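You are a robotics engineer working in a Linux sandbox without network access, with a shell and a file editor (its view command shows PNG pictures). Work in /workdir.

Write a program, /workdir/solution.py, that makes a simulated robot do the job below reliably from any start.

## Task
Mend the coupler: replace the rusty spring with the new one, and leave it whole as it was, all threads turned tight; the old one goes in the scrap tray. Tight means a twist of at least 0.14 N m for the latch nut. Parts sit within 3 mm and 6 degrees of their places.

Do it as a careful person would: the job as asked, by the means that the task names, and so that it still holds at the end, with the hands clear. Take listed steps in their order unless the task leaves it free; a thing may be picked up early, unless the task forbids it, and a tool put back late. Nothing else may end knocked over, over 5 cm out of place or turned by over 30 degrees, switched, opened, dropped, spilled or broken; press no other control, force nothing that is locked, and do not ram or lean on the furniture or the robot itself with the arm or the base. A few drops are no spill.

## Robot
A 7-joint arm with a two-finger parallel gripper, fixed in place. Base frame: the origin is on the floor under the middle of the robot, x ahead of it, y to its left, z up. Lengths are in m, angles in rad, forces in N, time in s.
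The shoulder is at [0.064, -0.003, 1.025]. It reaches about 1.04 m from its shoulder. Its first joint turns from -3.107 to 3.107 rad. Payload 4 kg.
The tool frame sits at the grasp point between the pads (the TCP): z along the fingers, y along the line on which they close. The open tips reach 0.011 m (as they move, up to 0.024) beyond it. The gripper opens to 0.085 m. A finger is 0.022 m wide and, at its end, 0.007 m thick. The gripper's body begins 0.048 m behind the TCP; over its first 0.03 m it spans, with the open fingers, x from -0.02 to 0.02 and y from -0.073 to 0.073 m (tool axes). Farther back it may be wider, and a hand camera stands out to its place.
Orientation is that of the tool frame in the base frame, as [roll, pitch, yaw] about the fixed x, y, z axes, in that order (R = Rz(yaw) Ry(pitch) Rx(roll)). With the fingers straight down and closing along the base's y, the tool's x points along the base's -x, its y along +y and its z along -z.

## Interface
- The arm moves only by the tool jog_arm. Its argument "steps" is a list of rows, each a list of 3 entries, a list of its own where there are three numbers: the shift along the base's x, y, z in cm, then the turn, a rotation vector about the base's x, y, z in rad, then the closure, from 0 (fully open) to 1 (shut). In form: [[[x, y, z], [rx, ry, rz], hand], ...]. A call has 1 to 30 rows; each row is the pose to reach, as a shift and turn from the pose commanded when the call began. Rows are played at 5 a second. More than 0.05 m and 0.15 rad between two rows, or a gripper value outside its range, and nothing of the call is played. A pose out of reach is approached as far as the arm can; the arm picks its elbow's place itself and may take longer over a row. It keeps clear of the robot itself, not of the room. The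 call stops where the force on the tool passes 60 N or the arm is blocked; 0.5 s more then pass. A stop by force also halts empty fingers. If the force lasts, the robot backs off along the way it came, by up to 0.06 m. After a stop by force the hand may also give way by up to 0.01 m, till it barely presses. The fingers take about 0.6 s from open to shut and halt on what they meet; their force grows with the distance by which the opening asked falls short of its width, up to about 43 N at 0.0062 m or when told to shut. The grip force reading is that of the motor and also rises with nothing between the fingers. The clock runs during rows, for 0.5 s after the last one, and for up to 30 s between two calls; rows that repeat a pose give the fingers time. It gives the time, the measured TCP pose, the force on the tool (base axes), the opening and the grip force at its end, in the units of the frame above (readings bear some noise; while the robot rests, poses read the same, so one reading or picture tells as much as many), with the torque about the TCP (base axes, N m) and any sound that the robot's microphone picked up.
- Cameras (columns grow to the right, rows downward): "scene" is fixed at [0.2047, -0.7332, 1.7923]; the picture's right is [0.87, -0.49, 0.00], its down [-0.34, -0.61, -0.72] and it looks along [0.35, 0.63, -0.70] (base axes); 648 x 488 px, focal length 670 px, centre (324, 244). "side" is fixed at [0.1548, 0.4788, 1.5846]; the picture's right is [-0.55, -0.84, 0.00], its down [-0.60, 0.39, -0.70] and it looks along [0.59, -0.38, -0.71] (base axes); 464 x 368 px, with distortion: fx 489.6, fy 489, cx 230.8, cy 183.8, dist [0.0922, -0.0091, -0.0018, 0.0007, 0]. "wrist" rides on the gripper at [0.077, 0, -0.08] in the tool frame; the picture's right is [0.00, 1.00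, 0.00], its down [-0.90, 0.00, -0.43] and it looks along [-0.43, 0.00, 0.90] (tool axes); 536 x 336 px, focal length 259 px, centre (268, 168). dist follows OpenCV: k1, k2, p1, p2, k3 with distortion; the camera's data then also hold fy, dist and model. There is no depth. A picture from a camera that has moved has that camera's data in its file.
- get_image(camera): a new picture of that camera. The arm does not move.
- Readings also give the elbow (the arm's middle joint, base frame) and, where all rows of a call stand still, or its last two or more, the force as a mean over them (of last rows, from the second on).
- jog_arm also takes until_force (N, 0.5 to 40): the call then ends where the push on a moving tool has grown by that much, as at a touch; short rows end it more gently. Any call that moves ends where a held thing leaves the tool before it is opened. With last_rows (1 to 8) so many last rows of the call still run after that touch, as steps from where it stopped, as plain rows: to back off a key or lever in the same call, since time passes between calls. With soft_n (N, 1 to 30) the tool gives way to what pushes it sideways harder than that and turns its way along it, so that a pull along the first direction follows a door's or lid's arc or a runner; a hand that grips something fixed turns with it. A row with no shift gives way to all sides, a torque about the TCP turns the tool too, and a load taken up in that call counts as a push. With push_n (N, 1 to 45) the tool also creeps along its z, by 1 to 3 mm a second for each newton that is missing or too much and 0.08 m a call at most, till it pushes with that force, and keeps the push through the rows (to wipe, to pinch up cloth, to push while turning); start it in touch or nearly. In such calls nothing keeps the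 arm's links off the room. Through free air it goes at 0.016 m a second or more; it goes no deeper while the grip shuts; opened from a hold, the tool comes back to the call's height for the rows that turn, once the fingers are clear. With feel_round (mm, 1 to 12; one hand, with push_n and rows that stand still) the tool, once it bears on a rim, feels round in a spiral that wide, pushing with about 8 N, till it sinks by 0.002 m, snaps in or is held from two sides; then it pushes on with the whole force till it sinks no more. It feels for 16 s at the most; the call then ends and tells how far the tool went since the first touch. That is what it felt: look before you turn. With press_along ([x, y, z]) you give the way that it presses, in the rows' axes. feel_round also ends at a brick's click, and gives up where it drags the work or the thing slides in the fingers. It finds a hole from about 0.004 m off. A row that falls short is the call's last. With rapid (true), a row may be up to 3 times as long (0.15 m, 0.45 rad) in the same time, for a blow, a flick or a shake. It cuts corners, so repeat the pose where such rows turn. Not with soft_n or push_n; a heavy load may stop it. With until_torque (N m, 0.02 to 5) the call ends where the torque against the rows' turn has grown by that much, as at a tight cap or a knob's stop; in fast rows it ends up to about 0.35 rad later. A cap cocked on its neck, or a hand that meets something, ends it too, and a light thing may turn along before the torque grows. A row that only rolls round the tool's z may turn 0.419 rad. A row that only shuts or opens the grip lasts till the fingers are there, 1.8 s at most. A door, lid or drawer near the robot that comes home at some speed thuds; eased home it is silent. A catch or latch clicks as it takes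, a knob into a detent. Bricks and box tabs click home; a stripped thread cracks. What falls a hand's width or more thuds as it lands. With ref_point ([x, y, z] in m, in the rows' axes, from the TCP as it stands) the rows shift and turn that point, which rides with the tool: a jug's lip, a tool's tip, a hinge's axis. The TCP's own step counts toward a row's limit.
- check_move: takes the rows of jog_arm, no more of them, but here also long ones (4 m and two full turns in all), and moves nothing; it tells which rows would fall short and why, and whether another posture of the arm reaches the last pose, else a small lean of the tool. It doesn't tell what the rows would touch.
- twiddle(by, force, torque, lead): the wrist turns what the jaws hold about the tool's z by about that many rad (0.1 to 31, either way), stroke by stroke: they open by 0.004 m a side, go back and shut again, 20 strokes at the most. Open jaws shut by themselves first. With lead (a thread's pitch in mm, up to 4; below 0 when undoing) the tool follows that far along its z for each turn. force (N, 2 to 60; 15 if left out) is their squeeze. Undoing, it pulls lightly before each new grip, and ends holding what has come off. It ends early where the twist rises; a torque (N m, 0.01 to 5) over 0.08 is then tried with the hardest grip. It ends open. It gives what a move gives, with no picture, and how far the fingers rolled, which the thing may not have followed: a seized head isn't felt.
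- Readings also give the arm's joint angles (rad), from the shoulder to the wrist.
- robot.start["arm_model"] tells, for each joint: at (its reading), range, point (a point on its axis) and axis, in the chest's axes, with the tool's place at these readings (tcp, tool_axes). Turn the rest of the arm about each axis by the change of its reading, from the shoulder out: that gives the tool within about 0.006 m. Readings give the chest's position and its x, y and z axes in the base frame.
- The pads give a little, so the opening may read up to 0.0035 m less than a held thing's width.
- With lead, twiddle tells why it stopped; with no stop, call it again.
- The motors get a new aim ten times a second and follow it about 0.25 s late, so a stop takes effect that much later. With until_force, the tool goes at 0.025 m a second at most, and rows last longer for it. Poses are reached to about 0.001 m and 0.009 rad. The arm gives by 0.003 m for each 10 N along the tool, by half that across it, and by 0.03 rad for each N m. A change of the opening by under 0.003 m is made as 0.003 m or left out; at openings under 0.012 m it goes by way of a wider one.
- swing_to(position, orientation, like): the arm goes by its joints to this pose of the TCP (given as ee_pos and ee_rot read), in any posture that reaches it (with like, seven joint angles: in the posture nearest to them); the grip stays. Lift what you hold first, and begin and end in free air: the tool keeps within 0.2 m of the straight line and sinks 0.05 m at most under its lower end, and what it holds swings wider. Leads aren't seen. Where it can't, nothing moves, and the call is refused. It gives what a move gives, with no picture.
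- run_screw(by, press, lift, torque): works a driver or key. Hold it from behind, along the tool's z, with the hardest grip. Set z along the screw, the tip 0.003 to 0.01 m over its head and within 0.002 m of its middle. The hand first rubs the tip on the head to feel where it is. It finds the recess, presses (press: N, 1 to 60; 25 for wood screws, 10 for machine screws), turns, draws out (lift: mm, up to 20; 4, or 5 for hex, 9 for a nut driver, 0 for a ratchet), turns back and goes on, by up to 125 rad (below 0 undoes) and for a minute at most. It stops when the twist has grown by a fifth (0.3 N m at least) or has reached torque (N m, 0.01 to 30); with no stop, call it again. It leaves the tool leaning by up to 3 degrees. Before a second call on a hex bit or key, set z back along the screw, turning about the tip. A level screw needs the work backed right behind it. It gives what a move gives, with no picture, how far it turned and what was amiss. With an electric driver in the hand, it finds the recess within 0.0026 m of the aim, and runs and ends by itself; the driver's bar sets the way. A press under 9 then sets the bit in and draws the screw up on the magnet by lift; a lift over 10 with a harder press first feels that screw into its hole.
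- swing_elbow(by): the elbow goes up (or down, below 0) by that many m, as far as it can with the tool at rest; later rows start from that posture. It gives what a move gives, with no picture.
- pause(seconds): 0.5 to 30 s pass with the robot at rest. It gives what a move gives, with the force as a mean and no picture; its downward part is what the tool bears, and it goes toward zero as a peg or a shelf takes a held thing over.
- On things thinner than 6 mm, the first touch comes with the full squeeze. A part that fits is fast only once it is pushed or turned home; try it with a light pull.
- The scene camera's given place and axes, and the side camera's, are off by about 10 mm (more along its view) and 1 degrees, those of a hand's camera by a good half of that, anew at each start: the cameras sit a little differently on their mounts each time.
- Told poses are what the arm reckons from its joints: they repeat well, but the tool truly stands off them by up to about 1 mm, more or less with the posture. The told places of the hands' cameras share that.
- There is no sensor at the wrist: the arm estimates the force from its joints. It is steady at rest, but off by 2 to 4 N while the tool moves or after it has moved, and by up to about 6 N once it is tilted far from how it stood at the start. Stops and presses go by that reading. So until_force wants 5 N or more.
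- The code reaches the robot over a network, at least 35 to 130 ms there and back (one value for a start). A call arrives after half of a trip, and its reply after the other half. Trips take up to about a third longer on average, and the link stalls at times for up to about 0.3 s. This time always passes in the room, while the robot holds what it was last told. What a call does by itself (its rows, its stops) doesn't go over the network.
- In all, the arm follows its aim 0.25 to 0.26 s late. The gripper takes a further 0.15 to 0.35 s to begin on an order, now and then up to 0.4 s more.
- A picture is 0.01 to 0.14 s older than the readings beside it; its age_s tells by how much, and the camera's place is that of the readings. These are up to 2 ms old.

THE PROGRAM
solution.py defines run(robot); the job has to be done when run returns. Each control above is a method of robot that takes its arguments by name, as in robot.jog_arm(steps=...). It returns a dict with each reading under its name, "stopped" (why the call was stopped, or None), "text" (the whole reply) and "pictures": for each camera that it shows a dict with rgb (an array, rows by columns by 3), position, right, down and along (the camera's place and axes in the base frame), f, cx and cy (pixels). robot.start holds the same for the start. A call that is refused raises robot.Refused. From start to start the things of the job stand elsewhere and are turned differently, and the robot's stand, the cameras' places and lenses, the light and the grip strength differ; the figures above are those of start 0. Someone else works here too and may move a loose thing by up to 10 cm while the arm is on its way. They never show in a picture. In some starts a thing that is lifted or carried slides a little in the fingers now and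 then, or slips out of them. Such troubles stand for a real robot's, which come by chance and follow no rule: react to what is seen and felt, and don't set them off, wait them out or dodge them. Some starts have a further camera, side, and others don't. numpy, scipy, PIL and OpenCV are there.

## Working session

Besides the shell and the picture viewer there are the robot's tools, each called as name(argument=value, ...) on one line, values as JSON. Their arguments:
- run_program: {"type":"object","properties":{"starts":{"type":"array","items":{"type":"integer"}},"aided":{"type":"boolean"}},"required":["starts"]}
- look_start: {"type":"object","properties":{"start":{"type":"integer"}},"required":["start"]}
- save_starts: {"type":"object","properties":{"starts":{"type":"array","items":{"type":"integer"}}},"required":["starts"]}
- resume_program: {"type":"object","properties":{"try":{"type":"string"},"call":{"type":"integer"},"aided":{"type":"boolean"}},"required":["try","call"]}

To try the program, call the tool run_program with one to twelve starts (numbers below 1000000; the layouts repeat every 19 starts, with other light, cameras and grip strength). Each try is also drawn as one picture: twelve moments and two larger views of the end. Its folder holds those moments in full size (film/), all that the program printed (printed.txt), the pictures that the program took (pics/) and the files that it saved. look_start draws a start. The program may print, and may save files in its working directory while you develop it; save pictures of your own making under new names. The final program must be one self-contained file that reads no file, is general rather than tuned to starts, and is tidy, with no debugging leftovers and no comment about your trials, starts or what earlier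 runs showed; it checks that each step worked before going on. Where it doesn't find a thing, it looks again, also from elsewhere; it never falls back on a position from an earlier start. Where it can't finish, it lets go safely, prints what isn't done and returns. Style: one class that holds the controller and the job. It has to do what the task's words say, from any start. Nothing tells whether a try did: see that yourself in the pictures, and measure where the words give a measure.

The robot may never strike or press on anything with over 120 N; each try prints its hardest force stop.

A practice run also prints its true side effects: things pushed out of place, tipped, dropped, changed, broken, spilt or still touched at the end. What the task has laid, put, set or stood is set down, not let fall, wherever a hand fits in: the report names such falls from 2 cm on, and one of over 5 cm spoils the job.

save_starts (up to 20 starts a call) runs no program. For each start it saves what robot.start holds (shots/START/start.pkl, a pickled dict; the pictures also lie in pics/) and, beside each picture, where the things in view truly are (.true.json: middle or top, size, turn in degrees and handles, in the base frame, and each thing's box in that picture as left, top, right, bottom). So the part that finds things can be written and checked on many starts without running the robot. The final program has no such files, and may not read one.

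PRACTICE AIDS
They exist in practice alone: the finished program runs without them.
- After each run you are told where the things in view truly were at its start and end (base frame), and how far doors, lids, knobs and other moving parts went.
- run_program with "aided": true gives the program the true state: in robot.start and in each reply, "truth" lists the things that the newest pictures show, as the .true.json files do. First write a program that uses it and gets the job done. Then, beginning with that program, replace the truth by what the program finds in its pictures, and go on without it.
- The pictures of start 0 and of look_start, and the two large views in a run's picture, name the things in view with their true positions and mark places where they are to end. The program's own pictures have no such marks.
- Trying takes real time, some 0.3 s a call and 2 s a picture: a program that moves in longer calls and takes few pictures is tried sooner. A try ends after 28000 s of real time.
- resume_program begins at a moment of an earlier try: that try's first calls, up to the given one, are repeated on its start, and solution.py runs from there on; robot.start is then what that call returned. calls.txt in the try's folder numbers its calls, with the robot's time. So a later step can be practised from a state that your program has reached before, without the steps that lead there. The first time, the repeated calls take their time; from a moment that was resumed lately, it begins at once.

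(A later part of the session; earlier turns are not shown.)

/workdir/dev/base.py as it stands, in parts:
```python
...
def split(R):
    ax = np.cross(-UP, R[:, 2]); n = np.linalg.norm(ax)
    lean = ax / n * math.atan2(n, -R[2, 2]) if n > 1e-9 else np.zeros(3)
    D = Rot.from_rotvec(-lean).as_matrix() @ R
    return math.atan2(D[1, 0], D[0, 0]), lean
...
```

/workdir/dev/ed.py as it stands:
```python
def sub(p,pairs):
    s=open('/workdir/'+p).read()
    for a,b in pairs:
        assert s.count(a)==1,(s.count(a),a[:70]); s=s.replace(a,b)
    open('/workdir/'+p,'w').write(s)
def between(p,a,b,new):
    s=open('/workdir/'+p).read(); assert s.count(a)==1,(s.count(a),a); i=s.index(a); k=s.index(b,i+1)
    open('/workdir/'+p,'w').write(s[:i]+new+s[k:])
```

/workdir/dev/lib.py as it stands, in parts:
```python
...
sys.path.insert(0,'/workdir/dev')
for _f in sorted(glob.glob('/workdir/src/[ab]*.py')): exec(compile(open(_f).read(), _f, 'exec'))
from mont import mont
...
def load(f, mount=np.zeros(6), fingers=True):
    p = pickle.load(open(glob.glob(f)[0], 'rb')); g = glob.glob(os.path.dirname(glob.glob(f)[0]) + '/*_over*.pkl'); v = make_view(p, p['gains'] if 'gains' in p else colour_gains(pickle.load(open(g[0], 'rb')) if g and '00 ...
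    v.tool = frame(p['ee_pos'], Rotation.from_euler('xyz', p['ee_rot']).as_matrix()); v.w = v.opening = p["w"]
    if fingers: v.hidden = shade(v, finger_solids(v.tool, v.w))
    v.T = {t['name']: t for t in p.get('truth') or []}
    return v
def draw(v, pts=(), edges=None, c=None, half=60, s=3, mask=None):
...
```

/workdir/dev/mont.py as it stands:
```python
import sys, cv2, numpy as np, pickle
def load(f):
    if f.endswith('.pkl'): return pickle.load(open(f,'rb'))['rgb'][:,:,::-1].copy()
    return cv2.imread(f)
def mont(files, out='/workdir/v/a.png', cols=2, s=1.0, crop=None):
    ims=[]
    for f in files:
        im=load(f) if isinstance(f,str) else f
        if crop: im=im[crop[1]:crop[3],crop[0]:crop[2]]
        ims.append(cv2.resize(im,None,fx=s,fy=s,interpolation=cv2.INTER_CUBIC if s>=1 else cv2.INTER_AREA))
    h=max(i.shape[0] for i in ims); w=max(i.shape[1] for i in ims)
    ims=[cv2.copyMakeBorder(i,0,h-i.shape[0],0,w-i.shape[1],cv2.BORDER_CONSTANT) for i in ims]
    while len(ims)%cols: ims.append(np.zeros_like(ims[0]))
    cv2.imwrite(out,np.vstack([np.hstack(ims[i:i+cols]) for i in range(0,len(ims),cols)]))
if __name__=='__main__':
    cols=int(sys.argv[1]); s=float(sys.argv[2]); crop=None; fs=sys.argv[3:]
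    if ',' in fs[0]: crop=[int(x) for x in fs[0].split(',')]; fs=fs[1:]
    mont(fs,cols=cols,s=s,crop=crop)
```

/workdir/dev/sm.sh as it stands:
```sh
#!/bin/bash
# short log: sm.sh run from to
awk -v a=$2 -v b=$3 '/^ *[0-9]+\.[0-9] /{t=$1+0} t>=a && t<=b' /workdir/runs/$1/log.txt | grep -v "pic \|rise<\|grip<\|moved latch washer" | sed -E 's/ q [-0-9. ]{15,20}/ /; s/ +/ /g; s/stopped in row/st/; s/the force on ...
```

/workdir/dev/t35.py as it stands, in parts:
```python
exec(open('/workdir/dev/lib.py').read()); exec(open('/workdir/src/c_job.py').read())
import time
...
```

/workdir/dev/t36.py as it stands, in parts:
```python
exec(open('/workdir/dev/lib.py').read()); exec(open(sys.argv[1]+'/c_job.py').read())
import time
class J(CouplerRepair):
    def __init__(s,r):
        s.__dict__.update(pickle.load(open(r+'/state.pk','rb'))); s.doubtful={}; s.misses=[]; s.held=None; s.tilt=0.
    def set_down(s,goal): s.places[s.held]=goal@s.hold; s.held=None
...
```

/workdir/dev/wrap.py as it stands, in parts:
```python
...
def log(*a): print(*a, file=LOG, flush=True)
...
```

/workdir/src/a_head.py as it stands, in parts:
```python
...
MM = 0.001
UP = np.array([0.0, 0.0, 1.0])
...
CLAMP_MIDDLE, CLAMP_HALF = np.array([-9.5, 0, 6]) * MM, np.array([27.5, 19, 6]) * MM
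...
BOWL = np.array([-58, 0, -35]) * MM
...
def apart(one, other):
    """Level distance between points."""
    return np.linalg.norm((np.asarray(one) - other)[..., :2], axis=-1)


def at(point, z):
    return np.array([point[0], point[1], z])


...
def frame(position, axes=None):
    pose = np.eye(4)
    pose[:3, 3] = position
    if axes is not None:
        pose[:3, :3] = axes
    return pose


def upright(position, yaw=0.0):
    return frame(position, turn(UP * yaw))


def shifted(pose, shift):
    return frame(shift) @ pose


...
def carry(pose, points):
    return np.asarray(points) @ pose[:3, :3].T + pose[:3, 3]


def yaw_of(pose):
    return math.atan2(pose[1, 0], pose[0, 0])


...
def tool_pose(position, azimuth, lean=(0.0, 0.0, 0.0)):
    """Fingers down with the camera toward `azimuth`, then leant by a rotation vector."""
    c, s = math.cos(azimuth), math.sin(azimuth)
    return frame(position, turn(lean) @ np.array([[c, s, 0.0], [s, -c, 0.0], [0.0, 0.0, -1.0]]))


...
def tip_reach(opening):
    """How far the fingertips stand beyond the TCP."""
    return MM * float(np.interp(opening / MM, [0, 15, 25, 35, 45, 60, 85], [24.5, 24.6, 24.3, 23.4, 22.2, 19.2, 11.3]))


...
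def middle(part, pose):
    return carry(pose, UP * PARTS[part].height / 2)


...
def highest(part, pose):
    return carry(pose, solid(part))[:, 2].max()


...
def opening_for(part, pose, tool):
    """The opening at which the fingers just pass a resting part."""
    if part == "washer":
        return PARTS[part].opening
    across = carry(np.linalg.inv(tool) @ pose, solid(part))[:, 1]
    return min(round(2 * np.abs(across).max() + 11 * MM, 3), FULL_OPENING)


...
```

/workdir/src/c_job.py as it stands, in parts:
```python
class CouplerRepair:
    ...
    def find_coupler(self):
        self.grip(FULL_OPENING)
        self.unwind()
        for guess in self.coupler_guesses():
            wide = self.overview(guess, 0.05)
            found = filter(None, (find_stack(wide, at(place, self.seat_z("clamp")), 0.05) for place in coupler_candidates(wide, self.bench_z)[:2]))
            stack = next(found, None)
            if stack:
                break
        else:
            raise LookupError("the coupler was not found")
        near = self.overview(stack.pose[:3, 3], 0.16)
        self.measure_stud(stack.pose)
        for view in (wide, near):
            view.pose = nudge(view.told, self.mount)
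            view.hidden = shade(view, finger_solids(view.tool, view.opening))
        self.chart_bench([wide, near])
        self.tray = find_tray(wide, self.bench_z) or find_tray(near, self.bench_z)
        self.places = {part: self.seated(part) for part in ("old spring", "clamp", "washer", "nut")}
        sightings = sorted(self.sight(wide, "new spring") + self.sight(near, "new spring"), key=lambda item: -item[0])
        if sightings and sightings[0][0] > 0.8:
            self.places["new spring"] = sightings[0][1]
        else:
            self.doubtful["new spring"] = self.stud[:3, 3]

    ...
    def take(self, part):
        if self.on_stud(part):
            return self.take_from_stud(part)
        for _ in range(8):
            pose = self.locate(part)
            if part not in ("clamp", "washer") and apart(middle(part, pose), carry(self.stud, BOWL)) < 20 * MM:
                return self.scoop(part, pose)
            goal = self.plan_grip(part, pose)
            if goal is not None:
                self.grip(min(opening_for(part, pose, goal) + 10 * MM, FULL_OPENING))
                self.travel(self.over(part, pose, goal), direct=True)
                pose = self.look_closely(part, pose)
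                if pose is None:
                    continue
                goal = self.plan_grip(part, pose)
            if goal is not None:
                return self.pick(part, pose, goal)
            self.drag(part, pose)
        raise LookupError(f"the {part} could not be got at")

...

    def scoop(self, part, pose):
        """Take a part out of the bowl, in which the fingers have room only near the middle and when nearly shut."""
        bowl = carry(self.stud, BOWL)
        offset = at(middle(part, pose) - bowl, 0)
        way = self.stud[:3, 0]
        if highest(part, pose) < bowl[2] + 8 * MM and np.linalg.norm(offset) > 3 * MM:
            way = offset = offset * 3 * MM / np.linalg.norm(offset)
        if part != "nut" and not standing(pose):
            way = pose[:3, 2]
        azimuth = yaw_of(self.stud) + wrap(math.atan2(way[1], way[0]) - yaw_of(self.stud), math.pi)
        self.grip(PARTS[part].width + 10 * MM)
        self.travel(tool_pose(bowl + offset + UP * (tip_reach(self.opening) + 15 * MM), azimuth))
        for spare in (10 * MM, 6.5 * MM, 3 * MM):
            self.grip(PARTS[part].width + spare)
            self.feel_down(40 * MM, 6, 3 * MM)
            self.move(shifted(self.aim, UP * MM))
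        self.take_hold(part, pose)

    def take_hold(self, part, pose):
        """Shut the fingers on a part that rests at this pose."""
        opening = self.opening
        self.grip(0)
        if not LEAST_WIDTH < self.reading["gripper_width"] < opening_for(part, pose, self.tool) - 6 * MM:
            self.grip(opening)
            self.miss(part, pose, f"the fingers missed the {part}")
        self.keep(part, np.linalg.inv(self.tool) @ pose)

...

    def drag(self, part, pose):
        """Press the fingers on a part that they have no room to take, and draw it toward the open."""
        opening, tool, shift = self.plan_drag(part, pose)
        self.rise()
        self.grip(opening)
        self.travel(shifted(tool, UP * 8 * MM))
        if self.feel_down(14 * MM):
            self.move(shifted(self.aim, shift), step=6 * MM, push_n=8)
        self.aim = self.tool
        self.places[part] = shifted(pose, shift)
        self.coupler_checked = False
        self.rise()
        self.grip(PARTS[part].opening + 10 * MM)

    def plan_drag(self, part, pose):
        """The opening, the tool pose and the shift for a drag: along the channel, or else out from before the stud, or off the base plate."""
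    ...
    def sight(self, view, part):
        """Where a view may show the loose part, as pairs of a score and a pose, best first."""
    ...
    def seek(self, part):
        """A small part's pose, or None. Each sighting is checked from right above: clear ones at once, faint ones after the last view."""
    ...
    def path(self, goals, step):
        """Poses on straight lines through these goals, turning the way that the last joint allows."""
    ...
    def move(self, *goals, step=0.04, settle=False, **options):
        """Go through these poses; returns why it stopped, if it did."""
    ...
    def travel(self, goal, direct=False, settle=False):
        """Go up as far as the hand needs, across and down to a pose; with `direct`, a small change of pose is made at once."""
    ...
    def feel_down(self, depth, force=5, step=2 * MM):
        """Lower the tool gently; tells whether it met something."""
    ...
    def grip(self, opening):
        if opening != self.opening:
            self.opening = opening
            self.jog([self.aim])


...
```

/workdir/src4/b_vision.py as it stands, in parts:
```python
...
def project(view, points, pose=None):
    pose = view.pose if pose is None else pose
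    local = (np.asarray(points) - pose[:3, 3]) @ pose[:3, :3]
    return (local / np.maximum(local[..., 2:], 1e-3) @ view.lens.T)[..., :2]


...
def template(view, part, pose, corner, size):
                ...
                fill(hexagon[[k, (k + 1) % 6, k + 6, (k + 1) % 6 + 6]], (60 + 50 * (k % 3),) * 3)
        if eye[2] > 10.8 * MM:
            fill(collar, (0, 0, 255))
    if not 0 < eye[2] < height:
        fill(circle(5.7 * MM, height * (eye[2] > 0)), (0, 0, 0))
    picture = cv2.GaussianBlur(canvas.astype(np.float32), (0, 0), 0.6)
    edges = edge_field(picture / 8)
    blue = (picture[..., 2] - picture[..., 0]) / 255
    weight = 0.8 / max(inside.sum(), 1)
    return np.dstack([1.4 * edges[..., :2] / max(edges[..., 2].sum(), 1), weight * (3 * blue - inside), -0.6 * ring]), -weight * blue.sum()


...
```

run_program(starts=[35,36,37,38], aided=true)

```text
start 35: the program ran to its end; ended at 431 s after 335 calls; force stops 0; side effects: none; picture: runs/029_start35/film.png
truly, at the start (base frame, m): ball coupler middle [0.677, 0.045, 0.798], turned 71.0 degrees; new spring middle [0.605, -0.18, 0.761], turned 90.0 degrees; ball clamp middle [0.667, 0.018, 0.83], turned 71.0 degrees; latch washer middle [0.67, 0.027, 0.837], turned 71.0 degrees; latch nut middle [0.67, 0.027, 0.846], turned 71.0 degrees; rusty spring middle [0.67, 0.027, 0.807], turned 71.0 degrees; scrap top [0.669, 0.32, 0.744], turned 95.0 degrees; coupler leaflet middle [0.398, 0.055, 0.873], turned 87.0 degrees
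truly, at the end (base frame, m): ball coupler middle [0.677, 0.045, 0.798], turned 71.0 degrees; new spring middle [0.645, -0.014, 0.817], turned 135.0 degrees; ball clamp middle [0.667, 0.018, 0.83], turned 71.0 degrees; latch washer middle [0.67, 0.027, 0.837], turned 71.0 degrees; latch nut middle [0.67, 0.027, 0.846], turned 71.0 degrees; rusty spring middle [0.67, 0.027, 0.807], turned 71.0 degrees; scrap top [0.669, 0.32, 0.744], turned 95.0 degrees; scrap tray middle [0.669, 0.32, 0.754], turned 95.0 degrees; coupler leaflet middle [0.398, 0.055, 0.873], turned 87.0 degrees; leg eye middle [0.93, 0.18, 0.752], turned 85.0 degrees; latch parts tray middle [0.65, -0.2, 0.746], turned 90.0 degrees; brown bullet plug middle [0.623, 0.449, 0.746], turned -90.0 degrees; brown bullet plug middle [0.623, 0.481, 0.746], turned -90.0 degrees; brown test lead middle [0.496, 0.465, 0.742]; green bullet plug middle [0.623, 0.504, 0.746], turned -90.0 degrees; green bullet plug middle [0.623, 0.536, 0.746], turned -90.0 degrees
ok ('new spring', -70, -10, 1)
Trying again, since the fingers missed the new spring.
Trying again, since the fingers missed the new spring.
Trying again, since the fingers missed the new spring.
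FAILED ('new spring', -48, 9, 0) the new spring was not found

start 36: the program ran to its end; ended at 661 s after 260 calls; force stops 0; side effects: none; picture: runs/029_start36/film.png
truly, at the start (base frame, m): ball coupler middle [0.648, 0.151, 0.798], turned 78.0 degrees; new spring middle [0.584, -0.09, 0.761], turned 93.0 degrees; ball clamp middle [0.642, 0.122, 0.83], turned 78.0 degrees; latch washer middle [0.644, 0.132, 0.837], turned 78.0 degrees; latch nut middle [0.644, 0.132, 0.846], turned 78.0 degrees; rusty spring middle [0.644, 0.132, 0.807], turned 78.0 degrees; scrap top [0.629, 0.428, 0.744], turned 103.0 degrees; coupler leaflet middle [0.385, 0.159, 0.873], turned 91.0 degrees; latch parts tray middle [0.63, -0.107, 0.746], turned 93.0 degrees; blue test lead middle [0.496, -0.25, 0.742]; blue bullet plug middle [0.623, -0.234, 0.746], turned -90.0 degrees; yellow test lead middle [0.496, -0.305, 0.742]
truly, at the end (base frame, m): ball coupler middle [0.648, 0.151, 0.798], turned 78.0 degrees; new spring middle [0.584, -0.09, 0.761], turned 93.0 degrees; ball clamp middle [0.545, 0.262, 0.746], turned 78.0 degrees; latch washer middle [0.547, 0.272, 0.753], turned 78.0 degrees; latch nut middle [0.635, 0.059, 0.807], turned 24.0 degrees; rusty spring middle [0.644, 0.132, 0.807], turned 78.0 degrees; scrap top [0.629, 0.428, 0.744], turned 103.0 degrees; coupler leaflet middle [0.385, 0.159, 0.873], turned 91.0 degrees; scrap tray middle [0.629, 0.428, 0.754], turned 103.0 degrees; brown bullet plug middle [0.623, 0.549, 0.746], turned -90.0 degrees; brown test lead middle [0.496, 0.565, 0.742]; brown bullet plug middle [0.623, 0.581, 0.746], turned -90.0 degrees; green bullet plug middle [0.623, 0.604, 0.746], turned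 -90.0 degrees; leg eye middle [0.93, 0.28, 0.752], turned 85.0 degrees; latch parts tray middle [0.63, -0.107, 0.746], turned 93.0 degrees; green test lead middle [0.496, 0.62, 0.742]
ok ('nut', -62, 5, 0)
Trying again, since the fingers missed the nut.
Trying again, since the fingers missed the nut.
Trying again, since the fingers missed the nut.
time

start 37: the program ran to its end; ended at 661 s after 282 calls; force stops 0; side effects: none; picture: runs/029_start37/film.png
truly, at the start (base frame, m): ball coupler middle [0.675, 0.273, 0.798], turned 106.0 degrees; new spring middle [0.599, 0.017, 0.761], turned 98.0 degrees; ball clamp middle [0.683, 0.245, 0.83], turned 106.0 degrees; latch washer middle [0.681, 0.254, 0.837], turned 106.0 degrees; latch nut middle [0.681, 0.254, 0.846], turned 106.0 degrees; rusty spring middle [0.681, 0.254, 0.807], turned 106.0 degrees; scrap top [0.652, 0.52, 0.744], turned 83.0 degrees; coupler leaflet middle [0.404, 0.276, 0.873], turned 87.0 degrees; tow bar swivel fork middle [-0.019, 0.788, 0.985], turned to -0.0 degrees (shut 0.0, open 90.0)
truly, at the end (base frame, m): ball coupler middle [0.675, 0.273, 0.798], turned 106.0 degrees; new spring middle [0.599, 0.017, 0.761], turned 98.0 degrees; ball clamp middle [0.683, 0.245, 0.83], turned 108.0 degrees; latch washer middle [0.681, 0.254, 0.838], turned 107.0 degrees; latch nut middle [0.696, 0.212, 0.809], turned 106.0 degrees; rusty spring middle [0.68, 0.255, 0.807], turned 106.0 degrees; scrap top [0.652, 0.52, 0.744], turned 83.0 degrees; coupler leaflet middle [0.404, 0.276, 0.873], turned 87.0 degrees; scrap tray middle [0.652, 0.52, 0.754], turned 83.0 degrees; brown bullet plug middle [0.623, 0.649, 0.746], turned -90.0 degrees; leg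 eye middle [0.93, 0.38, 0.752], turned 85.0 degrees; brown bullet plug middle [0.623, 0.681, 0.746], turned -90.0 degrees; brown test lead middle [0.496, 0.665, 0.742]; latch parts tray middle [0.647, 0.003, 0.746], turned 98.0 degrees; green bullet plug middle [0.623, 0.704, 0.746], turned -90.0 degrees; green bullet plug middle [0.623, 0.736, 0.746], turned -90.0 degrees
truly, parts that move: tow bar swivel fork turns from 0 (shut) to 90 (open) degrees: -0 at the start, -0 to -0 on the way, -0 at the end
Trying again, since the nut slipped out of the fingers.
ok ('nut', -56, -11, 0.5)
ok ('nut', -66, 17, 0)
Trying again, since the fingers missed the nut.
Trying again, since the fingers missed the nut.
Trying again, since the fingers missed the nut.
time

start 38: the program ran to its end; ended at 664 s after 256 calls; force stops 0; side effects: none; picture: runs/029_start38/film.png
truly, at the start (base frame, m): ball coupler middle [0.675, 0.102, 0.798], turned -104.0 degrees; new spring middle [0.755, 0.335, 0.761], turned -93.0 degrees; ball clamp middle [0.682, 0.131, 0.83], turned -104.0 degrees; latch washer middle [0.68, 0.122, 0.837], turned -104.0 degrees; latch nut middle [0.68, 0.122, 0.846], turned -104.0 degrees; rusty spring middle [0.68, 0.122, 0.807], turned -104.0 degrees; scrap top [0.696, -0.165, 0.744], turned -88.0 degrees
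truly, at the end (base frame, m): ball coupler middle [0.675, 0.102, 0.798], turned -104.0 degrees; new spring middle [0.56, -0.053, 0.749], turned 77.0 degrees; ball clamp middle [0.57, 0.187, 0.746], turned -104.0 degrees; latch washer middle [0.567, 0.178, 0.753], turned -104.0 degrees; latch nut middle [0.662, 0.125, 0.8], turned 23.0 degrees; rusty spring middle [0.681, 0.121, 0.807], turned -94.0 degrees; scrap top [0.696, -0.165, 0.744], turned -88.0 degrees; latch parts tray middle [0.711, 0.358, 0.746], turned -93.0 degrees; coupler leaflet middle [0.954, 0.1, 0.873], turned -89.0 degrees; blue bullet plug middle [0.727, 0.484, 0.746], turned 90.0 degrees; blue bullet plug middle [0.727, 0.516, 0.746], turned 90.0 degrees; yellow bullet plug middle [0.727, 0.539, 0.746], turned 90.0 degrees; blue test lead middle [0.854, 0.5, 0.742]; leg eye middle [0.42, -0.03, 0.752], turned -95.0 degrees; scrap tray middle [0.696, -0.165, 0.754], turned -88.0 degrees; yellow bullet plug middle [0.727, 0.571, 0.746], turned 90.0 degrees
Trying again, since the nut slipped out of the fingers.
ok ('nut', -22, 19, 0)
ok ('new spring', -19, -22, 0)
time
```

```bash
cd /workdir && f(){ W=130 dev/sm.sh $1 $2 $3 | grep -v "look_at\|seek<\|overview<\|scoop<take\|let_go\|drop<\|<drop\|settle\|plan\|close\|<put_aside\|<set_down" | sed -E 's/(sight [a-z ]+[0-9.]+ \[[^]]*\] up-?[0-9]).*true/\1 true/' | awk '/sight/{if(s++>0) next} !/sight/{s=0} {print}'; }; f 029_start35 95 200; echo; f 029_start36 340 440; echo;  f 029_start37 290 560
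```

```text
 96.7 pick<take [564.9 79. 782.5] az 71 lean 0 F [-1.5, 0.4, 1.3] w 29.7/0.1N 
!! INJECT new spring -48 9 0
!! the new spring slipped out of the fingers
== gather
 sight new spring 0.67 [-56.7 13.7 -47.7] up0 true (([-46.5, 9.9, -40.3
 163.4 feel_down<scoop [648.2 -26.7 858.3] az 20 lean 0 F [-2.5, -0.5, 0.5] w 28.0/0.0N st 4: F
 166.7 feel_down<scoop [648.3 -26.9 858.9] az 20 lean 0 F [-1.4, -0.9, 2.7] w 24.1/0.0N st 3: F
 170.0 feel_down<scoop [648.5 -26.9 858.9] az 20 lean 0 F [-0.8, -1.3, -0.4] w 21.3/0.3N st 3: F
!! the fingers missed the new spring
 sight new spring 0.62 [-54.8 13.4 -47.7] up0 true (([-46.5, 9.9, -40.3]

 342.4 feel_down<scoop [627.8 73.7 851.6] az 24 lean 0 F [0.9, -0.8, 1.4] w 28.8/0.1N st 6: F
 346.5 feel_down<scoop [627.6 73.9 839.5] az 24 lean 0 F [0.0, -1.1, 1.8] w 25.9/0.3N st 7: F
 351.0 feel_down<scoop [628.4 73.1 824. ] az 24 lean 0 F [1.2, -2.0, 2.7] w 21.6/0.1N st 8: F
 sight nut 0.95 [ 84.6 125. -110. ] up1 true (([ 84.5, 124.9, -109.3]), 0)
== drop
 sight nut 0.96 [ 84.9 125.4 -110. ] up1 true (([ 84.5, 124.9, -109.3]), 0)
 377.0 pick<take [539.1 240.2 791. ] az 78 lean 0 F [-0.9, -0.9, 0.8] w 31.3/0.0N 
 378.8 pick<take [538.6 241.2 764.7] az 78 lean 0 F [0.0, 0.5, 1.7] w 31.3/0.2N 
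!! INJECT nut -68 -8 1
!! the nut slipped out of the fingers
== gather
 sight nut 0.90 [-68. -7.8 -49.5] up1 true (([-67.8, -8.2, -49.3]), 0)
 403.2 feel_down<scoop [632.7 72.7 839.6] az 115 lean 0 F [-1.1, -1.2, 0.4] w 28.8/0.1N st 10: the force on the tool changed b
 406.8 feel_down<scoop [632.7 72.8 839.6] az 115 lean 0 F [-0.3, -0.4, 0.1] w 25.9/0.1N st 3: F
 410.4 feel_down<scoop [632.1 72.7 833.6] az 115 lean 0 F [0.7, -1.0, 1.7] w 22.0/0.1N st 4: F
 moved latch nut [0.636, 0.064, 0.807] -> [0.634, 0.06, 0.807] 22.0 0
!! the fingers missed the nut
 sight nut 0.87 [-74.4 -4.5 -49.5] up1 true (([-73.7, -4.4, -49.3]), 0)
 431.5 feel_down<scoop [631.3 72.4 839.1] az 93 lean 0 F [0.3, -0.8, 1.9] w 28.8/0.0N st 9: F
 435.9 feel_down<scoop [630.7 72.8 824. ] az 93 lean 0 F [0.3, 0.3, 2.0] w 25.6/0.0N st 8: F
 439.4 feel_down<scoop [631.9 72.1 824.1] az 93 lean 0 F [0.7, -0.8, 0.9] w 22.3/0.0N st 3: F

 295.4 pick<take [614.5 180.2 897.3] az 85 lean 31 F [0.7, 2.1, 1.4] w 32.7/0.0N 
 298.7 pick<take [610.3 178.5 796.3] az 30 lean 46 F [0.6, 1.2, 1.4] w 32.7/0.1N 
 300.7 pick<take [610.3 177.9 765.8] az 30 lean 46 F [1.0, 2.0, 2.6] w 32.7/0.0N 
!! INJECT nut -56 -11 0.5
!! the nut slipped out of the fingers
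== gather
 sight nut 0.88 [-48.3 -4.2 -49.5] up-1 true (([-48.3, -3.7, -49.6]), 180)
 328.4 feel_down<scoop [697. 200.1 843.5] az 85 lean 0 F [0.5, 0.1, 3.0] w 29.2/0.1N st 9: F
 331.9 feel_down<scoop [696.4 200.4 840.2] az 85 lean 0 F [-0.2, -0.2, 2.6] w 25.1/0.0N st 5: F
 336.2 feel_down<scoop [697.1 199.7 824.3] az 85 lean 0 F [4.2, -1.9, 2.6] w 21.6/0.0N st 9: F
 sight nut 0.97 [ 16.1 120.8 -110. ] up-1 true (([ 15.3, 120.8, -109.6]), 
== drop
 sight nut 0.98 [ 15.7 120.9 -110. ] up-1 true (([ 15.3, 120.8, -109.6]), 
 361.4 pick<take [558.2 242. 792.1] az 105 lean 24 F [0.3, 0.0, 2.0] w 30.0/0.0N 
 363.0 pick<take [558.4 241.4 767.6] az 105 lean 24 F [0.2, 0.2, 2.0] w 30.0/0.2N 
!! INJECT nut -66 17 0
!! the nut slipped out of the fingers
== gather
 sight nut 0.58 [-48.6 -12.4 -47. ] up0 true (([-49.2, -10.7, -47.6]), 90)
 402.8 feel_down<scoop [698.5 200.1 852.1] az 53 lean 0 F [1.4, 0.5, 3.1] w 29.2/0.1N st 6: F
 407.5 feel_down<scoop [697.9 199.9 839.9] az 53 lean 0 F [1.2, 0.5, 3.6] w 25.7/0.1N st 7: F
 411.7 feel_down<scoop [698.4 198.7 824.5] az 53 lean 0 F [3.6, -1.1, 3.3] w 21.9/0.0N st 8: F
 sight nut 0.63 [ -23.9 124.1 -107.5] up0 true (([ -25.1, 124.8, -106.6
== drop
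 sight nut 0.66 [ -23.9 124.4 -107.5] up0 true (([ -25.1, 124.8, -106.6
 439.2 pick<take [567.9 195.9 795.9] az -180 lean 0 F [0.7, 0.8, 1.2] w 32.7/0.1N 
 441.2 pick<take [568.1 195.9 764.6] az -180 lean 0 F [0.2, 0.7, 2.3] w 32.7/0.1N 
!! INJECT nut -50 3 1
!! the nut slipped out of the fingers
== gather
 sight nut 0.75 [-49.5 4.3 -47. ] up0 true (([-50. , 5.1, -47.6]), 90)
 464.0 feel_down<scoop [693.8 199.9 840.1] az 135 lean 0 F [0.8, 0.2, 2.6] w 28.9/0.0N st 10: the force on the tool changed b
 467.3 feel_down<scoop [694.3 200.5 839.9] az 135 lean 0 F [0.6, 0.0, 1.2] w 25.9/0.0N st 4: F
 470.9 feel_down<scoop [693.8 199.7 834.3] az 135 lean 0 F [0.3, 0.3, 3.2] w 22.4/0.6N st 5: F
 moved latch nut [0.689, 0.204, 0.809] -> [0.693, 0.207, 0.809] -155.0 90
!! the fingers missed the nut
 sight nut 0.76 [-47.8 0.6 -47. ] up0 true (([-48.2, 0.4, -47.6]), 90)
 491.6 feel_down<scoop [695.8 200.5 839.8] az 110 lean 0 F [-0.1, 0.0, 2.2] w 29.2/0.5N st 10: the force on the tool changed b
 495.0 feel_down<scoop [696. 200.7 839.8] az 110 lean 0 F [0.0, -0.1, 1.4] w 25.9/0.0N st 4: F
 498.6 feel_down<scoop [696. 200.4 833.9] az 110 lean 0 F [-0.9, -0.1, 3.3] w 22.4/0.6N st 5: F
!! the fingers missed the nut
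 sight nut 0.69 [-46. -2.1 -47. ] up0 true (([-45.8, -2.3, -47.6]), 90)
 519.9 feel_down<scoop [696.3 201. 845.3] az 95 lean 0 F [2.3, -0.1, 0.7] w 29.2/0.0N st 8: F
 523.5 feel_down<scoop [696.4 201.1 840.1] az 95 lean 0 F [1.6, 0.3, 2.8] w 25.1/0.0N st 5: F
 527.4 feel_down<scoop [696.6 200. 832.8] az 95 lean 0 F [4.1, -0.4, 2.5] w 22.7/0.8N st 6: F
!! the fingers missed the nut
 sight nut 0.45 [-21.6 -6.9 -11.5] up0 true (([-44.2, -3.8, -47.6]), 90)
```

```bash
cd /workdir && python3 - <<'E'
exec(open('/workdir/dev/ed.py').read())
between('src/c_job.py','    def scoop(self, part, pose):','    def take_hold(','''    def scoop(self, part, pose):
        """Take a part out of the bowl; tells whether it did. One that lies too near the wall for the fingers is drawn to the middle."""
        bowl, top = carry(self.stud, BOWL), at(middle(part, pose), highest(part, pose))
        place = at(top if top[2] > bowl[2] + 8 * MM else bowl, bowl[2] + 40 * MM)
        tools = [tool_pose(place, yaw_of(self.stud) + k * math.pi / 12) for k in sorted(range(-5, 7), key=abs)]
        tool = min(tools, key=lambda one: opening_for(part, pose, one))
        if opening_for(part, pose, tool) > 35 * MM or apart(top, place) > 8 * MM:
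            shift = at(bowl - top, 0)
            tool = min(tools, key=lambda one: abs(one[:3, 0] @ shift))
            self.drag(part, pose, 0.0, frame(top + 0.3 * shift + UP * tip_reach(0), tool[:3, :3]), shift)
            return False
        self.grip(25 * MM)
        self.travel(tool)
        for opening in (25 * MM, 21.5 * MM):
            self.grip(opening)
            self.feel_down(40 * MM, 6, 3 * MM)
            self.move(shifted(self.aim, UP * MM))
        self.take_hold(part, pose)
        return True

''')
sub('src/c_job.py',[
("""                return self.scoop(part, pose)
""","""                if self.scoop(part, pose):
                    return
                continue
"""),
("            self.drag(part, pose)\n","            self.drag(part, pose, *self.plan_drag(part, pose))\n"),
('''    def drag(self, part, pose):
        """Press the fingers on a part that they have no room to take, and draw it toward the open."""
        opening, tool, shift = self.plan_drag(part, pose)
''','''    def drag(self, part, pose, opening, tool, shift):
        """Press the fingers on a part that they have no room to take, and draw it toward the open."""
'''),
])
E
f(){ W=130 dev/sm.sh $1 $2 $3 | grep -v "look_at\|seek<\|overview<\|scoop<take\|let_go\|drop<\|<drop\|settle\|close\|<put_aside\|<set_down\|drag<take" | sed -E 's/(sight [a-z ]+[0-9.]+ \[[^]]*\] up-?[0-9]).*true/\1 true/' | awk '/sight/{if(s++>0) next} !/sight/{s=0} {print}'; }; f 029_start38 285 665
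```

```text
== remove_clamp
 293.9 pick<take_from_stud [679.9 121.5 893.2] az -104 lean 0 F [-0.1, -1.8, 0.2] w 50.2/0.1N 
 296.6 pick<take_from_stud [679.5 120.9 846.6] az -104 lean 0 F [-0.1, -1.0, -0.1] w 50.2/0.1N 
 300.7 lift_off<take_from_stud [679.8 120.8 881.1] az -104 lean 0 F [-1.6, -0.7, -1.0] w 38.0/35.7N IN [-10.3 0.3 17.2] 0
 301.9 lift_off<take_from_stud [679.2 121. 897.5] az -104 lean 0 F [-0.6, -1.3, -1.5] w 38.0/35.8N IN [-10.3 -0.4 17.6] 0
== drop
 sight nut 0.87 [ 75.9 -124.3 -110. ] up1 true (([ 74.7, -124.6, -109. ]
 plan az 0 tilt 0.00 side 0 room 19.0
 plan az 0 tilt 0.00 side 0 room 19.6
 320.7 pick<take [541.1 77.1 791. ] az -104 lean 0 F [0.5, -2.3, -0.2] w 29.7/0.2N 
 322.5 pick<take [540.3 77.7 764.3] az -104 lean 0 F [-0.7, -2.5, 0.1] w 29.7/0.0N 
!! INJECT nut -22 19 0
!! the nut slipped out of the fingers
 sight nut 0.91 [ 97.8 -155.6 -110. ] up-1 true (([ 90.1, -153.8, -106. 
 plan az 0 tilt -0.42 side 3 room 49.3
 plan az 0 tilt -0.42 side 3 room 49.9
 339.5 pick<take [504.7 57.3 791.2] az -104 lean 24 F [0.6, -0.2, 0.9] w 32.0/0.1N 
 341.1 pick<take [504.8 56.5 766.7] az -104 lean 24 F [0.8, -0.1, 1.5] w 32.0/0.0N 
 moved latch nut [0.509, 0.07, 0.75] -> [0.506, 0.063, 0.747] -97.0 180
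!! INJECT nut -22 19 0
!! the nut slipped out of the fingers
== gather
 sight nut 0.97 [ 41.6 24.5 -60. ] up1 true (([ 40.4, 24.5, -59. ]), 0)
 plan False
 375.8 feel_down<drag [717.8 69.6 825.9] az 76 lean 0 F [-0.5, -0.3, 2.0] w 40.3/0.1N st 8: F
 moved latch nut [0.694, 0.076, 0.797] -> [0.67, 0.033, 0.797] 80.0 0
 sight nut 0.79 [ 87.9 11.5 -60. ] up1 true (([ 87.8, 11.3, -59. ]), 0)
 plan az -90 tilt -0.10 side 0 room 9.3
 394.8 take<gather [667. 41. 895.8] az 66 lean 4 F [-1.1, 0.0, 0.7] w 40.3/0.0N 
 398.8 take<gather [667.9 33.5 840.1] az 166 lean 6 F [-0.2, 1.3, 1.1] w 40.3/0.2N 
 plan az 90 tilt 0.10 side -0 room 8.8
 404.4 pick<take [668.6 33.3 896.4] az 18 lean 6 F [-0.7, 0.0, 1.8] w 30.4/0.1N 
 406.6 pick<take [669. 33.2 841. ] az -14 lean 6 F [-0.6, 0.2, -0.5] w 30.4/0.1N 
 408.4 pick<take [668.7 33.4 814.8] az -14 lean 6 F [-0.5, -1.4, 1.8] w 30.4/0.1N 
 sight nut 0.88 [ 55.8 -130. -110. ] up1 true (([ 55.5, -130.4, -109. ])
== drop
 sight new spring 0.97 [-225.2 21.4 -96. ] up1 true (([-225.7, 22.3, -
 plan az -30 tilt -0.20 side 0 room 25.3
 plan az -30 tilt -0.20 side 0 room 25.9
 436.3 pick<take [751.2 331.4 815.4] az -134 lean 11 F [-0.5, -0.2, 1.2] w 29.0/0.0N 
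 438.3 pick<take [750.7 331.6 787. ] az -134 lean 11 F [0.5, -1.4, 1.1] w 29.0/0.0N 
!! INJECT new spring -19 -22 0
!! the new spring slipped out of the fingers
== gather
 sight new spring 0.86 [ 14.1 -20.5 -58.2] up0 true (([ 13.2, -20.3, -57
 plan False
 468.0 feel_down<drag [690.9 104.2 825.5] az 76 lean 0 F [-0.2, -1.1, 2.6] w 60.4/0.2N st 8: F
 moved new spring [0.657, 0.113, 0.799] -> [0.65, 0.084, 0.799] 165.0 90
 sight new spring 0.75 [ 42.9 -20.1 -58.2] up0 true (([ 43. , -20.2, -57
 plan False
 492.4 feel_down<drag [629.4 89.2 829.2] az -104 lean 0 F [-1.2, -0.5, 0.9] w 39.3/0.1N st 8: F
 moved new spring [0.651, 0.084, 0.799] -> [0.646, 0.063, 0.799] 165.0 90
 sight new spring 0.75 [ 65.8 -19. -58.2] up0 true (([ 64.4, -19.1, -57. ])
 plan az 90 tilt 0.00 side -4 room 1.5
 506.5 take<gather [650.7 60.9 844.1] az -14 lean 0 F [-1.4, -0.7, 0.4] w 57.1/0.0N 
 plan False
 520.1 feel_down<drag [622.9 67.6 829.2] az -104 lean 0 F [-1.3, -0.4, 1.8] w 40.3/0.0N st 8: F
 moved new spring [0.646, 0.063, 0.799] -> [0.647, 0.054, 0.799] 163.0 90
 sight new spring 0.86 [ 73.8 -16.1 -58.2] up0 true (([ 72.9, -16. , -57.
 plan az 90 tilt 0.00 side -7 room 7.3
 533.9 take<gather [655.4 52. 845.3] az -14 lean 0 F [-0.2, -0.9, 0.4] w 57.1/0.1N 
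 plan az 90 tilt -0.10 side -7 room 8.2
 536.8 pick<take [652.4 52.4 844.9] az -14 lean 6 F [0.0, -0.2, 0.6] w 46.5/0.0N 
 538.6 pick<take [651.8 52.9 815.2] az -14 lean 6 F [0.1, -1.2, 1.9] w 46.5/0.1N 
 sight new spring 0.88 [ 198. -76.1 -108.2] up0 true (([ 197.5, -75.1, 
== drop
 sight nut 0.88 [ 55.6 -130.3 -110. ] up1 true (([ 55.5, -130.4, -109. ])
 plan az 0 tilt 0.00 side 0 room 25.0
 plan az 0 tilt 0.00 side 0 room 25.3
 567.6 pick<take [540.1 98.8 791.2] az -104 lean 0 F [-1.3, 0.6, 1.7] w 30.4/0.1N 
 569.5 pick<take [540.1 98.2 764.2] az -104 lean 0 F [-0.2, -1.7, 2.6] w 30.4/0.1N 
!! INJECT nut -14 -19 1
!! the nut slipped out of the fingers
== gather
 sight nut 0.81 [-12.9 -18.1 -60. ] up1 true (([-13. , -18.4, -59. ]), 0)
 plan False
 601.5 feel_down<drag [700.2 117.3 822. ] az 76 lean 0 F [-0.9, -1.1, 2.5] w 60.4/0.2N st 8: F
 moved latch nut [0.665, 0.138, 0.797] -> [0.662, 0.125, 0.8] 23.0 90
 sight nut 0.40 [ 0.2 -19.4 -57.5] up0 true (([ 0.4, -18.2, -56. ]), 90)
```

```bash
cd /workdir && tail -32 runs/029_start38/log.txt | grep "sight\|pic" | cut -c1-190; python3 - <<'E'
exec(open('dev/lib.py').read())
ims=[]
fs=sorted(glob.glob('runs/029_start38/*seek.pkl'))
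for f in fs[-8:]:
    v=load(f); st=v.raw['stud']
    ims.append(draw(v,c=project(v,carry(st,[0,-.018,-.056])),half=45,s=4)); print(f)
cv2.imwrite('v/a.png',np.vstack([np.hstack(ims[:4]),np.hstack(ims[4:])]))
E
```

```text
      sight nut 0.45 [-63.1   0.9 -49.5] up-1 0.44 [  0.6 -17.3 -57.5] up0 0.41 [-53.2 -13.  -49.5] up-1 true (array([  0.4, -18.2, -56. ]), 90)
      pic 043_seek
      sight nut 0.26 [-104.3   39.6  -96.5] up0 0.25 [-170.2   89.4 -103.5] up0 0.23 [-101.5  -41.8  -99. ] up-1 true (array([  0.4, -18.2, -56. ]), 90)
      pic 044_seek
      sight nut 0.39 [-50.8  -7.3 -49.5] up-1 0.35 [-60.3   5.2 -49.5] up-1 0.35 [-18.8 -17.3 -60. ] up-1 true (array([  0.4, -18.2, -56. ]), 90)
      pic 045_seek
      sight nut 0.34 [-66.   -1.5 -47. ] up0 0.33 [145.3  -9.  -60. ] up-1 0.33 [ -8.5  18.8 -60. ] up-1 true (array([  0.4, -18.2, -56. ]), 90)
      pic 046_seek
      sight nut 0.52 [ -0.9 -19.8 -57.5] up0 0.48 [ -16.9 -116.3  -97.5] up-1 0.36 [ 201.9  141.3 -106. ] up-1 true (array([  0.4, -18.2, -56. ]), 90)
      pic 047_seek
      sight nut 0.50 [ -0.8 -18.1 -57.5] up0 0.49 [ -0.8 -18.1 -57.5] up0 0.35 [136.6 -40.3 -99. ] up-1 true (array([  0.4, -18.2, -56. ]), 90)
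      pic 048_seek
      sight nut 0.63 [  1.1 -17.1 -57.5] up0 0.55 [  0.5 -17.6 -57.5] up0 0.53 [-60.9  -6.1 -49.5] up-1 true (array([  0.4, -18.2, -56. ]), 90)
      pic 049_seek
      sight nut 0.39 [-54.    1.2 -47. ] up0 0.39 [-55.    0.4 -47. ] up0 0.38 [  1.5 -18.9 -57.5] up0 true (array([  0.4, -18.2, -56. ]), 90)
      pic 050_overview
      sight nut 0.49 [127.7 -45.  -96.5] up0 0.35 [ 350.8   33.2 -106. ] up-1 0.28 [ 313.1  167.9 -106. ] up-1 true (array([  0.4, -18.2, -56. ]), 90)
      pic 051_overview
      sight nut 0.35 [-101.3  -46.9  -99. ] up-1 0.29 [ -60.3 -116.4  -95. ] up0 0.27 [ 222.1  141.2 -103.5] up0 true (array([  0.4, -18.2, -56. ]), 90)
      pic 052_overview
      sight nut 0.38 [ 239.5    2.7 -106. ] up-1 0.35 [-94.9 -45.8 -99. ] up-1 0.33 [ 310.7  162.9 -103.5] up0 true (array([  0.4, -18.2, -56. ]), 90)
runs/029_start38/042_seek.pkl
runs/029_start38/043_seek.pkl
runs/029_start38/044_seek.pkl
runs/029_start38/045_seek.pkl
runs/029_start38/046_seek.pkl
runs/029_start38/047_seek.pkl
runs/029_start38/048_seek.pkl
runs/029_start38/049_seek.pkl
```

View /workdir/v/a.png

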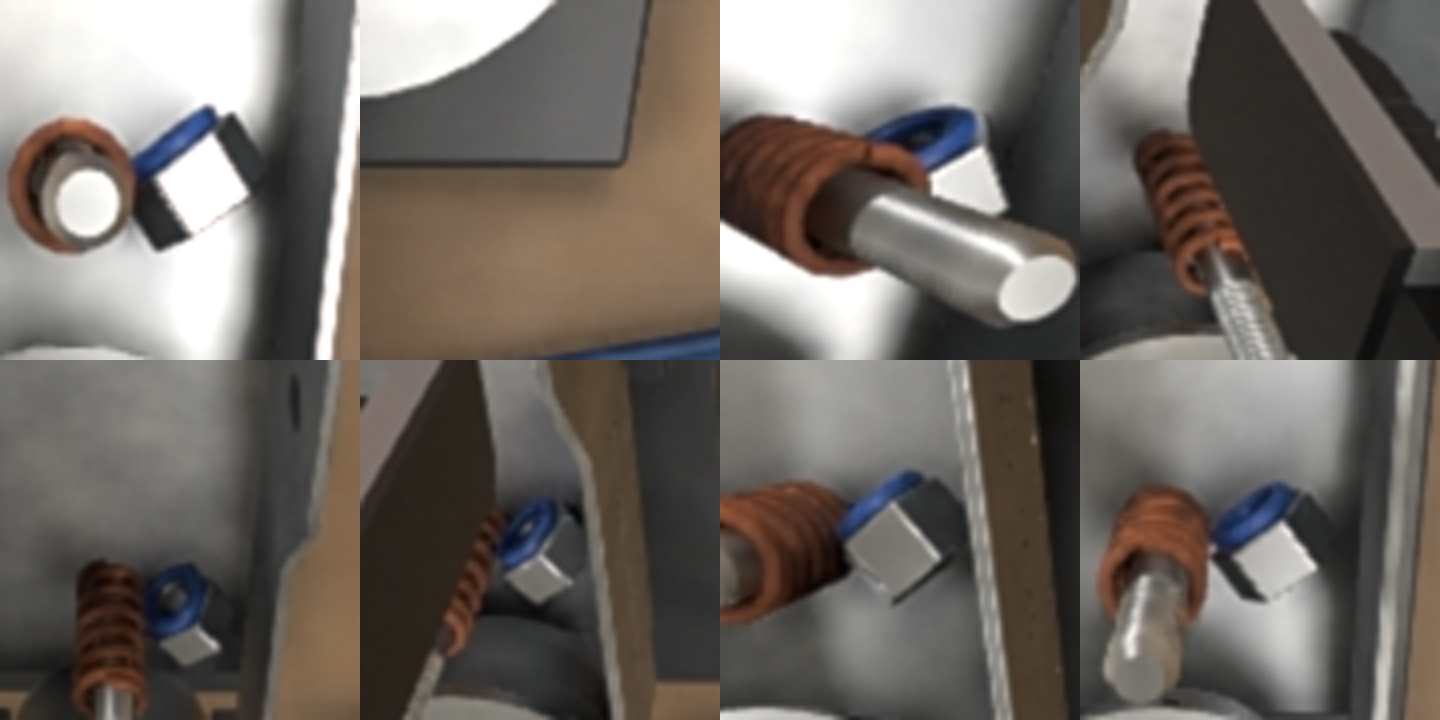

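```bash
cd /workdir && cat > dev/t37.py <<'E'
import sys
SRC=sys.argv[1]
exec(open('/workdir/dev/lib.py').read().replace('/workdir/src/','/workdir/%s/'%SRC)); exec(open('/workdir/%s/c_job.py'%SRC).read())
class J(CouplerRepair):
    def __init__(s,r):
        s.__dict__.update(pickle.load(open(r+'/state.pk','rb'))); s.doubtful={}; s.misses=[]; s.held=None
NAMES = {'nut': 'latch nut', 'clamp': 'ball clamp', 'washer': 'latch washer', 'old spring': 'rusty spring', 'new spring': 'new spring'}
out=[]
for r in sorted(glob.glob('runs/02[4-9]_start*')):
    if not os.path.exists(r+'/state.pk'): continue
    j=J(r); T={}
    L=open(r+'/log.txt').read().split('\n')
    names=[L[k-1].split()[1] for k,l in enumerate(L) if l.startswith('      sight nut') and L[k-1].startswith('      pic')]
    for f in sorted(glob.glob(r+'/*.pkl')):
        p=pickle.load(open(f,'rb')); T.update({t['name']:t for t in p.get('truth') or []})
        if os.path.basename(f)[:-4] not in names or 'latch nut' not in T: continue
        v=load(f); j.stud=p['stud']; j.places={}
        for part in ('clamp','old spring','new spring'):
            t=T.get(NAMES[part])
            if t and t['tilt']<5: j.places[part]=upright(t['centre'],math.radians(t['yaw']))@frame(-CLAMP_MIDDLE if part=='clamp' else -UP*.017)
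        t=T['latch nut']; S=j.sight(v,'nut')
        d=[apart(middle('nut',q),np.array(t['centre'])) for s,q in S]
        tr=[(s,q[2,2]) for (s,q),e in zip(S,d) if e<.008]; fa=[(s,middle('nut',q),q[2,2]) for (s,q),e in zip(S,d) if e>.02]
        out.append((f,t['tilt'],tr[0] if tr else None,(fa[0][0],carry(np.linalg.inv(j.stud),fa[0][1])*1000,fa[0][2]) if fa else None, apart(v.tool[:3,3],np.array(t['centre']))))
pickle.dump(out,open('v/nut_%s.pk'%SRC,'wb'))
E
cat > dev/t38.py <<'E'
import pickle,sys,numpy as np
np.set_printoptions(precision=2,suppress=True,linewidth=200)
for s in sys.argv[1:]:
    O=pickle.load(open('v/nut_%s.pk'%s,'rb')); print(s,len(O))
    for name,f in (('up',lambda t:t<10),('side',lambda t:80<t<100),('down',lambda t:t>170)):
        X=[o for o in O if f(o[1]) and o[4]<.035]; sc=np.array([o[2][0] if o[2] else 0 for o in X]); wrong=sum(1 for o in X if o[2] and abs(o[2][1]-np.cos(np.radians(o[1])))>.5)
        print('  ',name,len(X),np.percentile(sc,[0,5,15,30,50,90]),'wrong way',wrong)
    F=sorted([o for o in O if o[3]],key=lambda o:-o[3][0]); print('   false',np.percentile([o[3][0] for o in F],[50,80,95,100]))
    for o in F[:6]: print('     ',o[0][5:],'%.2f'%o[3][0],o[3][1].round(),'%.0f'%o[3][2])
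E
rm -rf srcB; cp -r src srcB; python3 - <<'E'
exec(open('/workdir/dev/ed.py').read())
sub('srcB/b_vision.py',[("""    weight = 0.8 / max(inside.sum(), 1)
    return np.dstack([1.4 * edges[..., :2] / max(edges[..., 2].sum(), 1), weight * (3 * blue - inside), -0.6 * ring]), -weight * blue.sum()
""","""    area = max(inside.sum(), 1)
    collar = blue / max(blue.sum(), 0.1 * area)
    return np.dstack([1.4 * edges[..., :2] / max(edges[..., 2].sum(), 1), 0.5 * collar - 0.8 * (inside - blue) / area, -0.6 * ring]), -0.2 * collar.sum()
""")])
E
time (OMP_NUM_THREADS=1 python3 dev/t37.py src & OMP_NUM_THREADS=1 python3 dev/t37.py srcB; wait); python3 dev/t38.py src srcB
```

```text
src 261
   up 76 [0.   0.77 0.8  0.84 0.89 0.97] wrong way 2
   side 30 [0.38 0.42 0.55 0.59 0.63 0.73] wrong way 0
   down 10 [0.76 0.8  0.85 0.87 0.92 0.97] wrong way 0
   false [0.38 0.44 0.52 0.91]
      029_start38/008_seek.pkl 0.91 [  98. -156. -110.] -1
      029_start38/009_seek.pkl 0.91 [  98. -155. -110.] -1
      028_start37/010_seek.pkl 0.54 [-54.  -8. -47.] 0
      028_start37/012_seek.pkl 0.54 [-54.  -8. -47.] 0
      028_start37/009_seek.pkl 0.54 [-53.  -8. -47.] 0
      028_start37/008_seek.pkl 0.54 [-54. -10. -49.] -1
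srcB 261
   up 76 [0.   0.82 0.85 0.89 0.93 1.01] wrong way 2
   side 30 [0.38 0.47 0.61 0.66 0.71 0.82] wrong way 0
   down 10 [0.76 0.8  0.85 0.87 0.92 0.97] wrong way 0
   false [0.37 0.45 0.49 0.91]
      029_start38/008_seek.pkl 0.91 [  98. -156. -110.] -1
      029_start38/009_seek.pkl 0.91 [  98. -155. -110.] -1
      029_start37/035_seek.pkl 0.56 [-21.  -7. -11.] 0
      028_start37/008_seek.pkl 0.54 [-54. -10. -49.] -1
      028_start37/009_seek.pkl 0.54 [-54.  -9. -49.] -1
      028_start37/010_seek.pkl 0.53 [-54.  -9. -49.] -1
real	6m14.964s
user	12m14.719s
sys	0m1.547s
```

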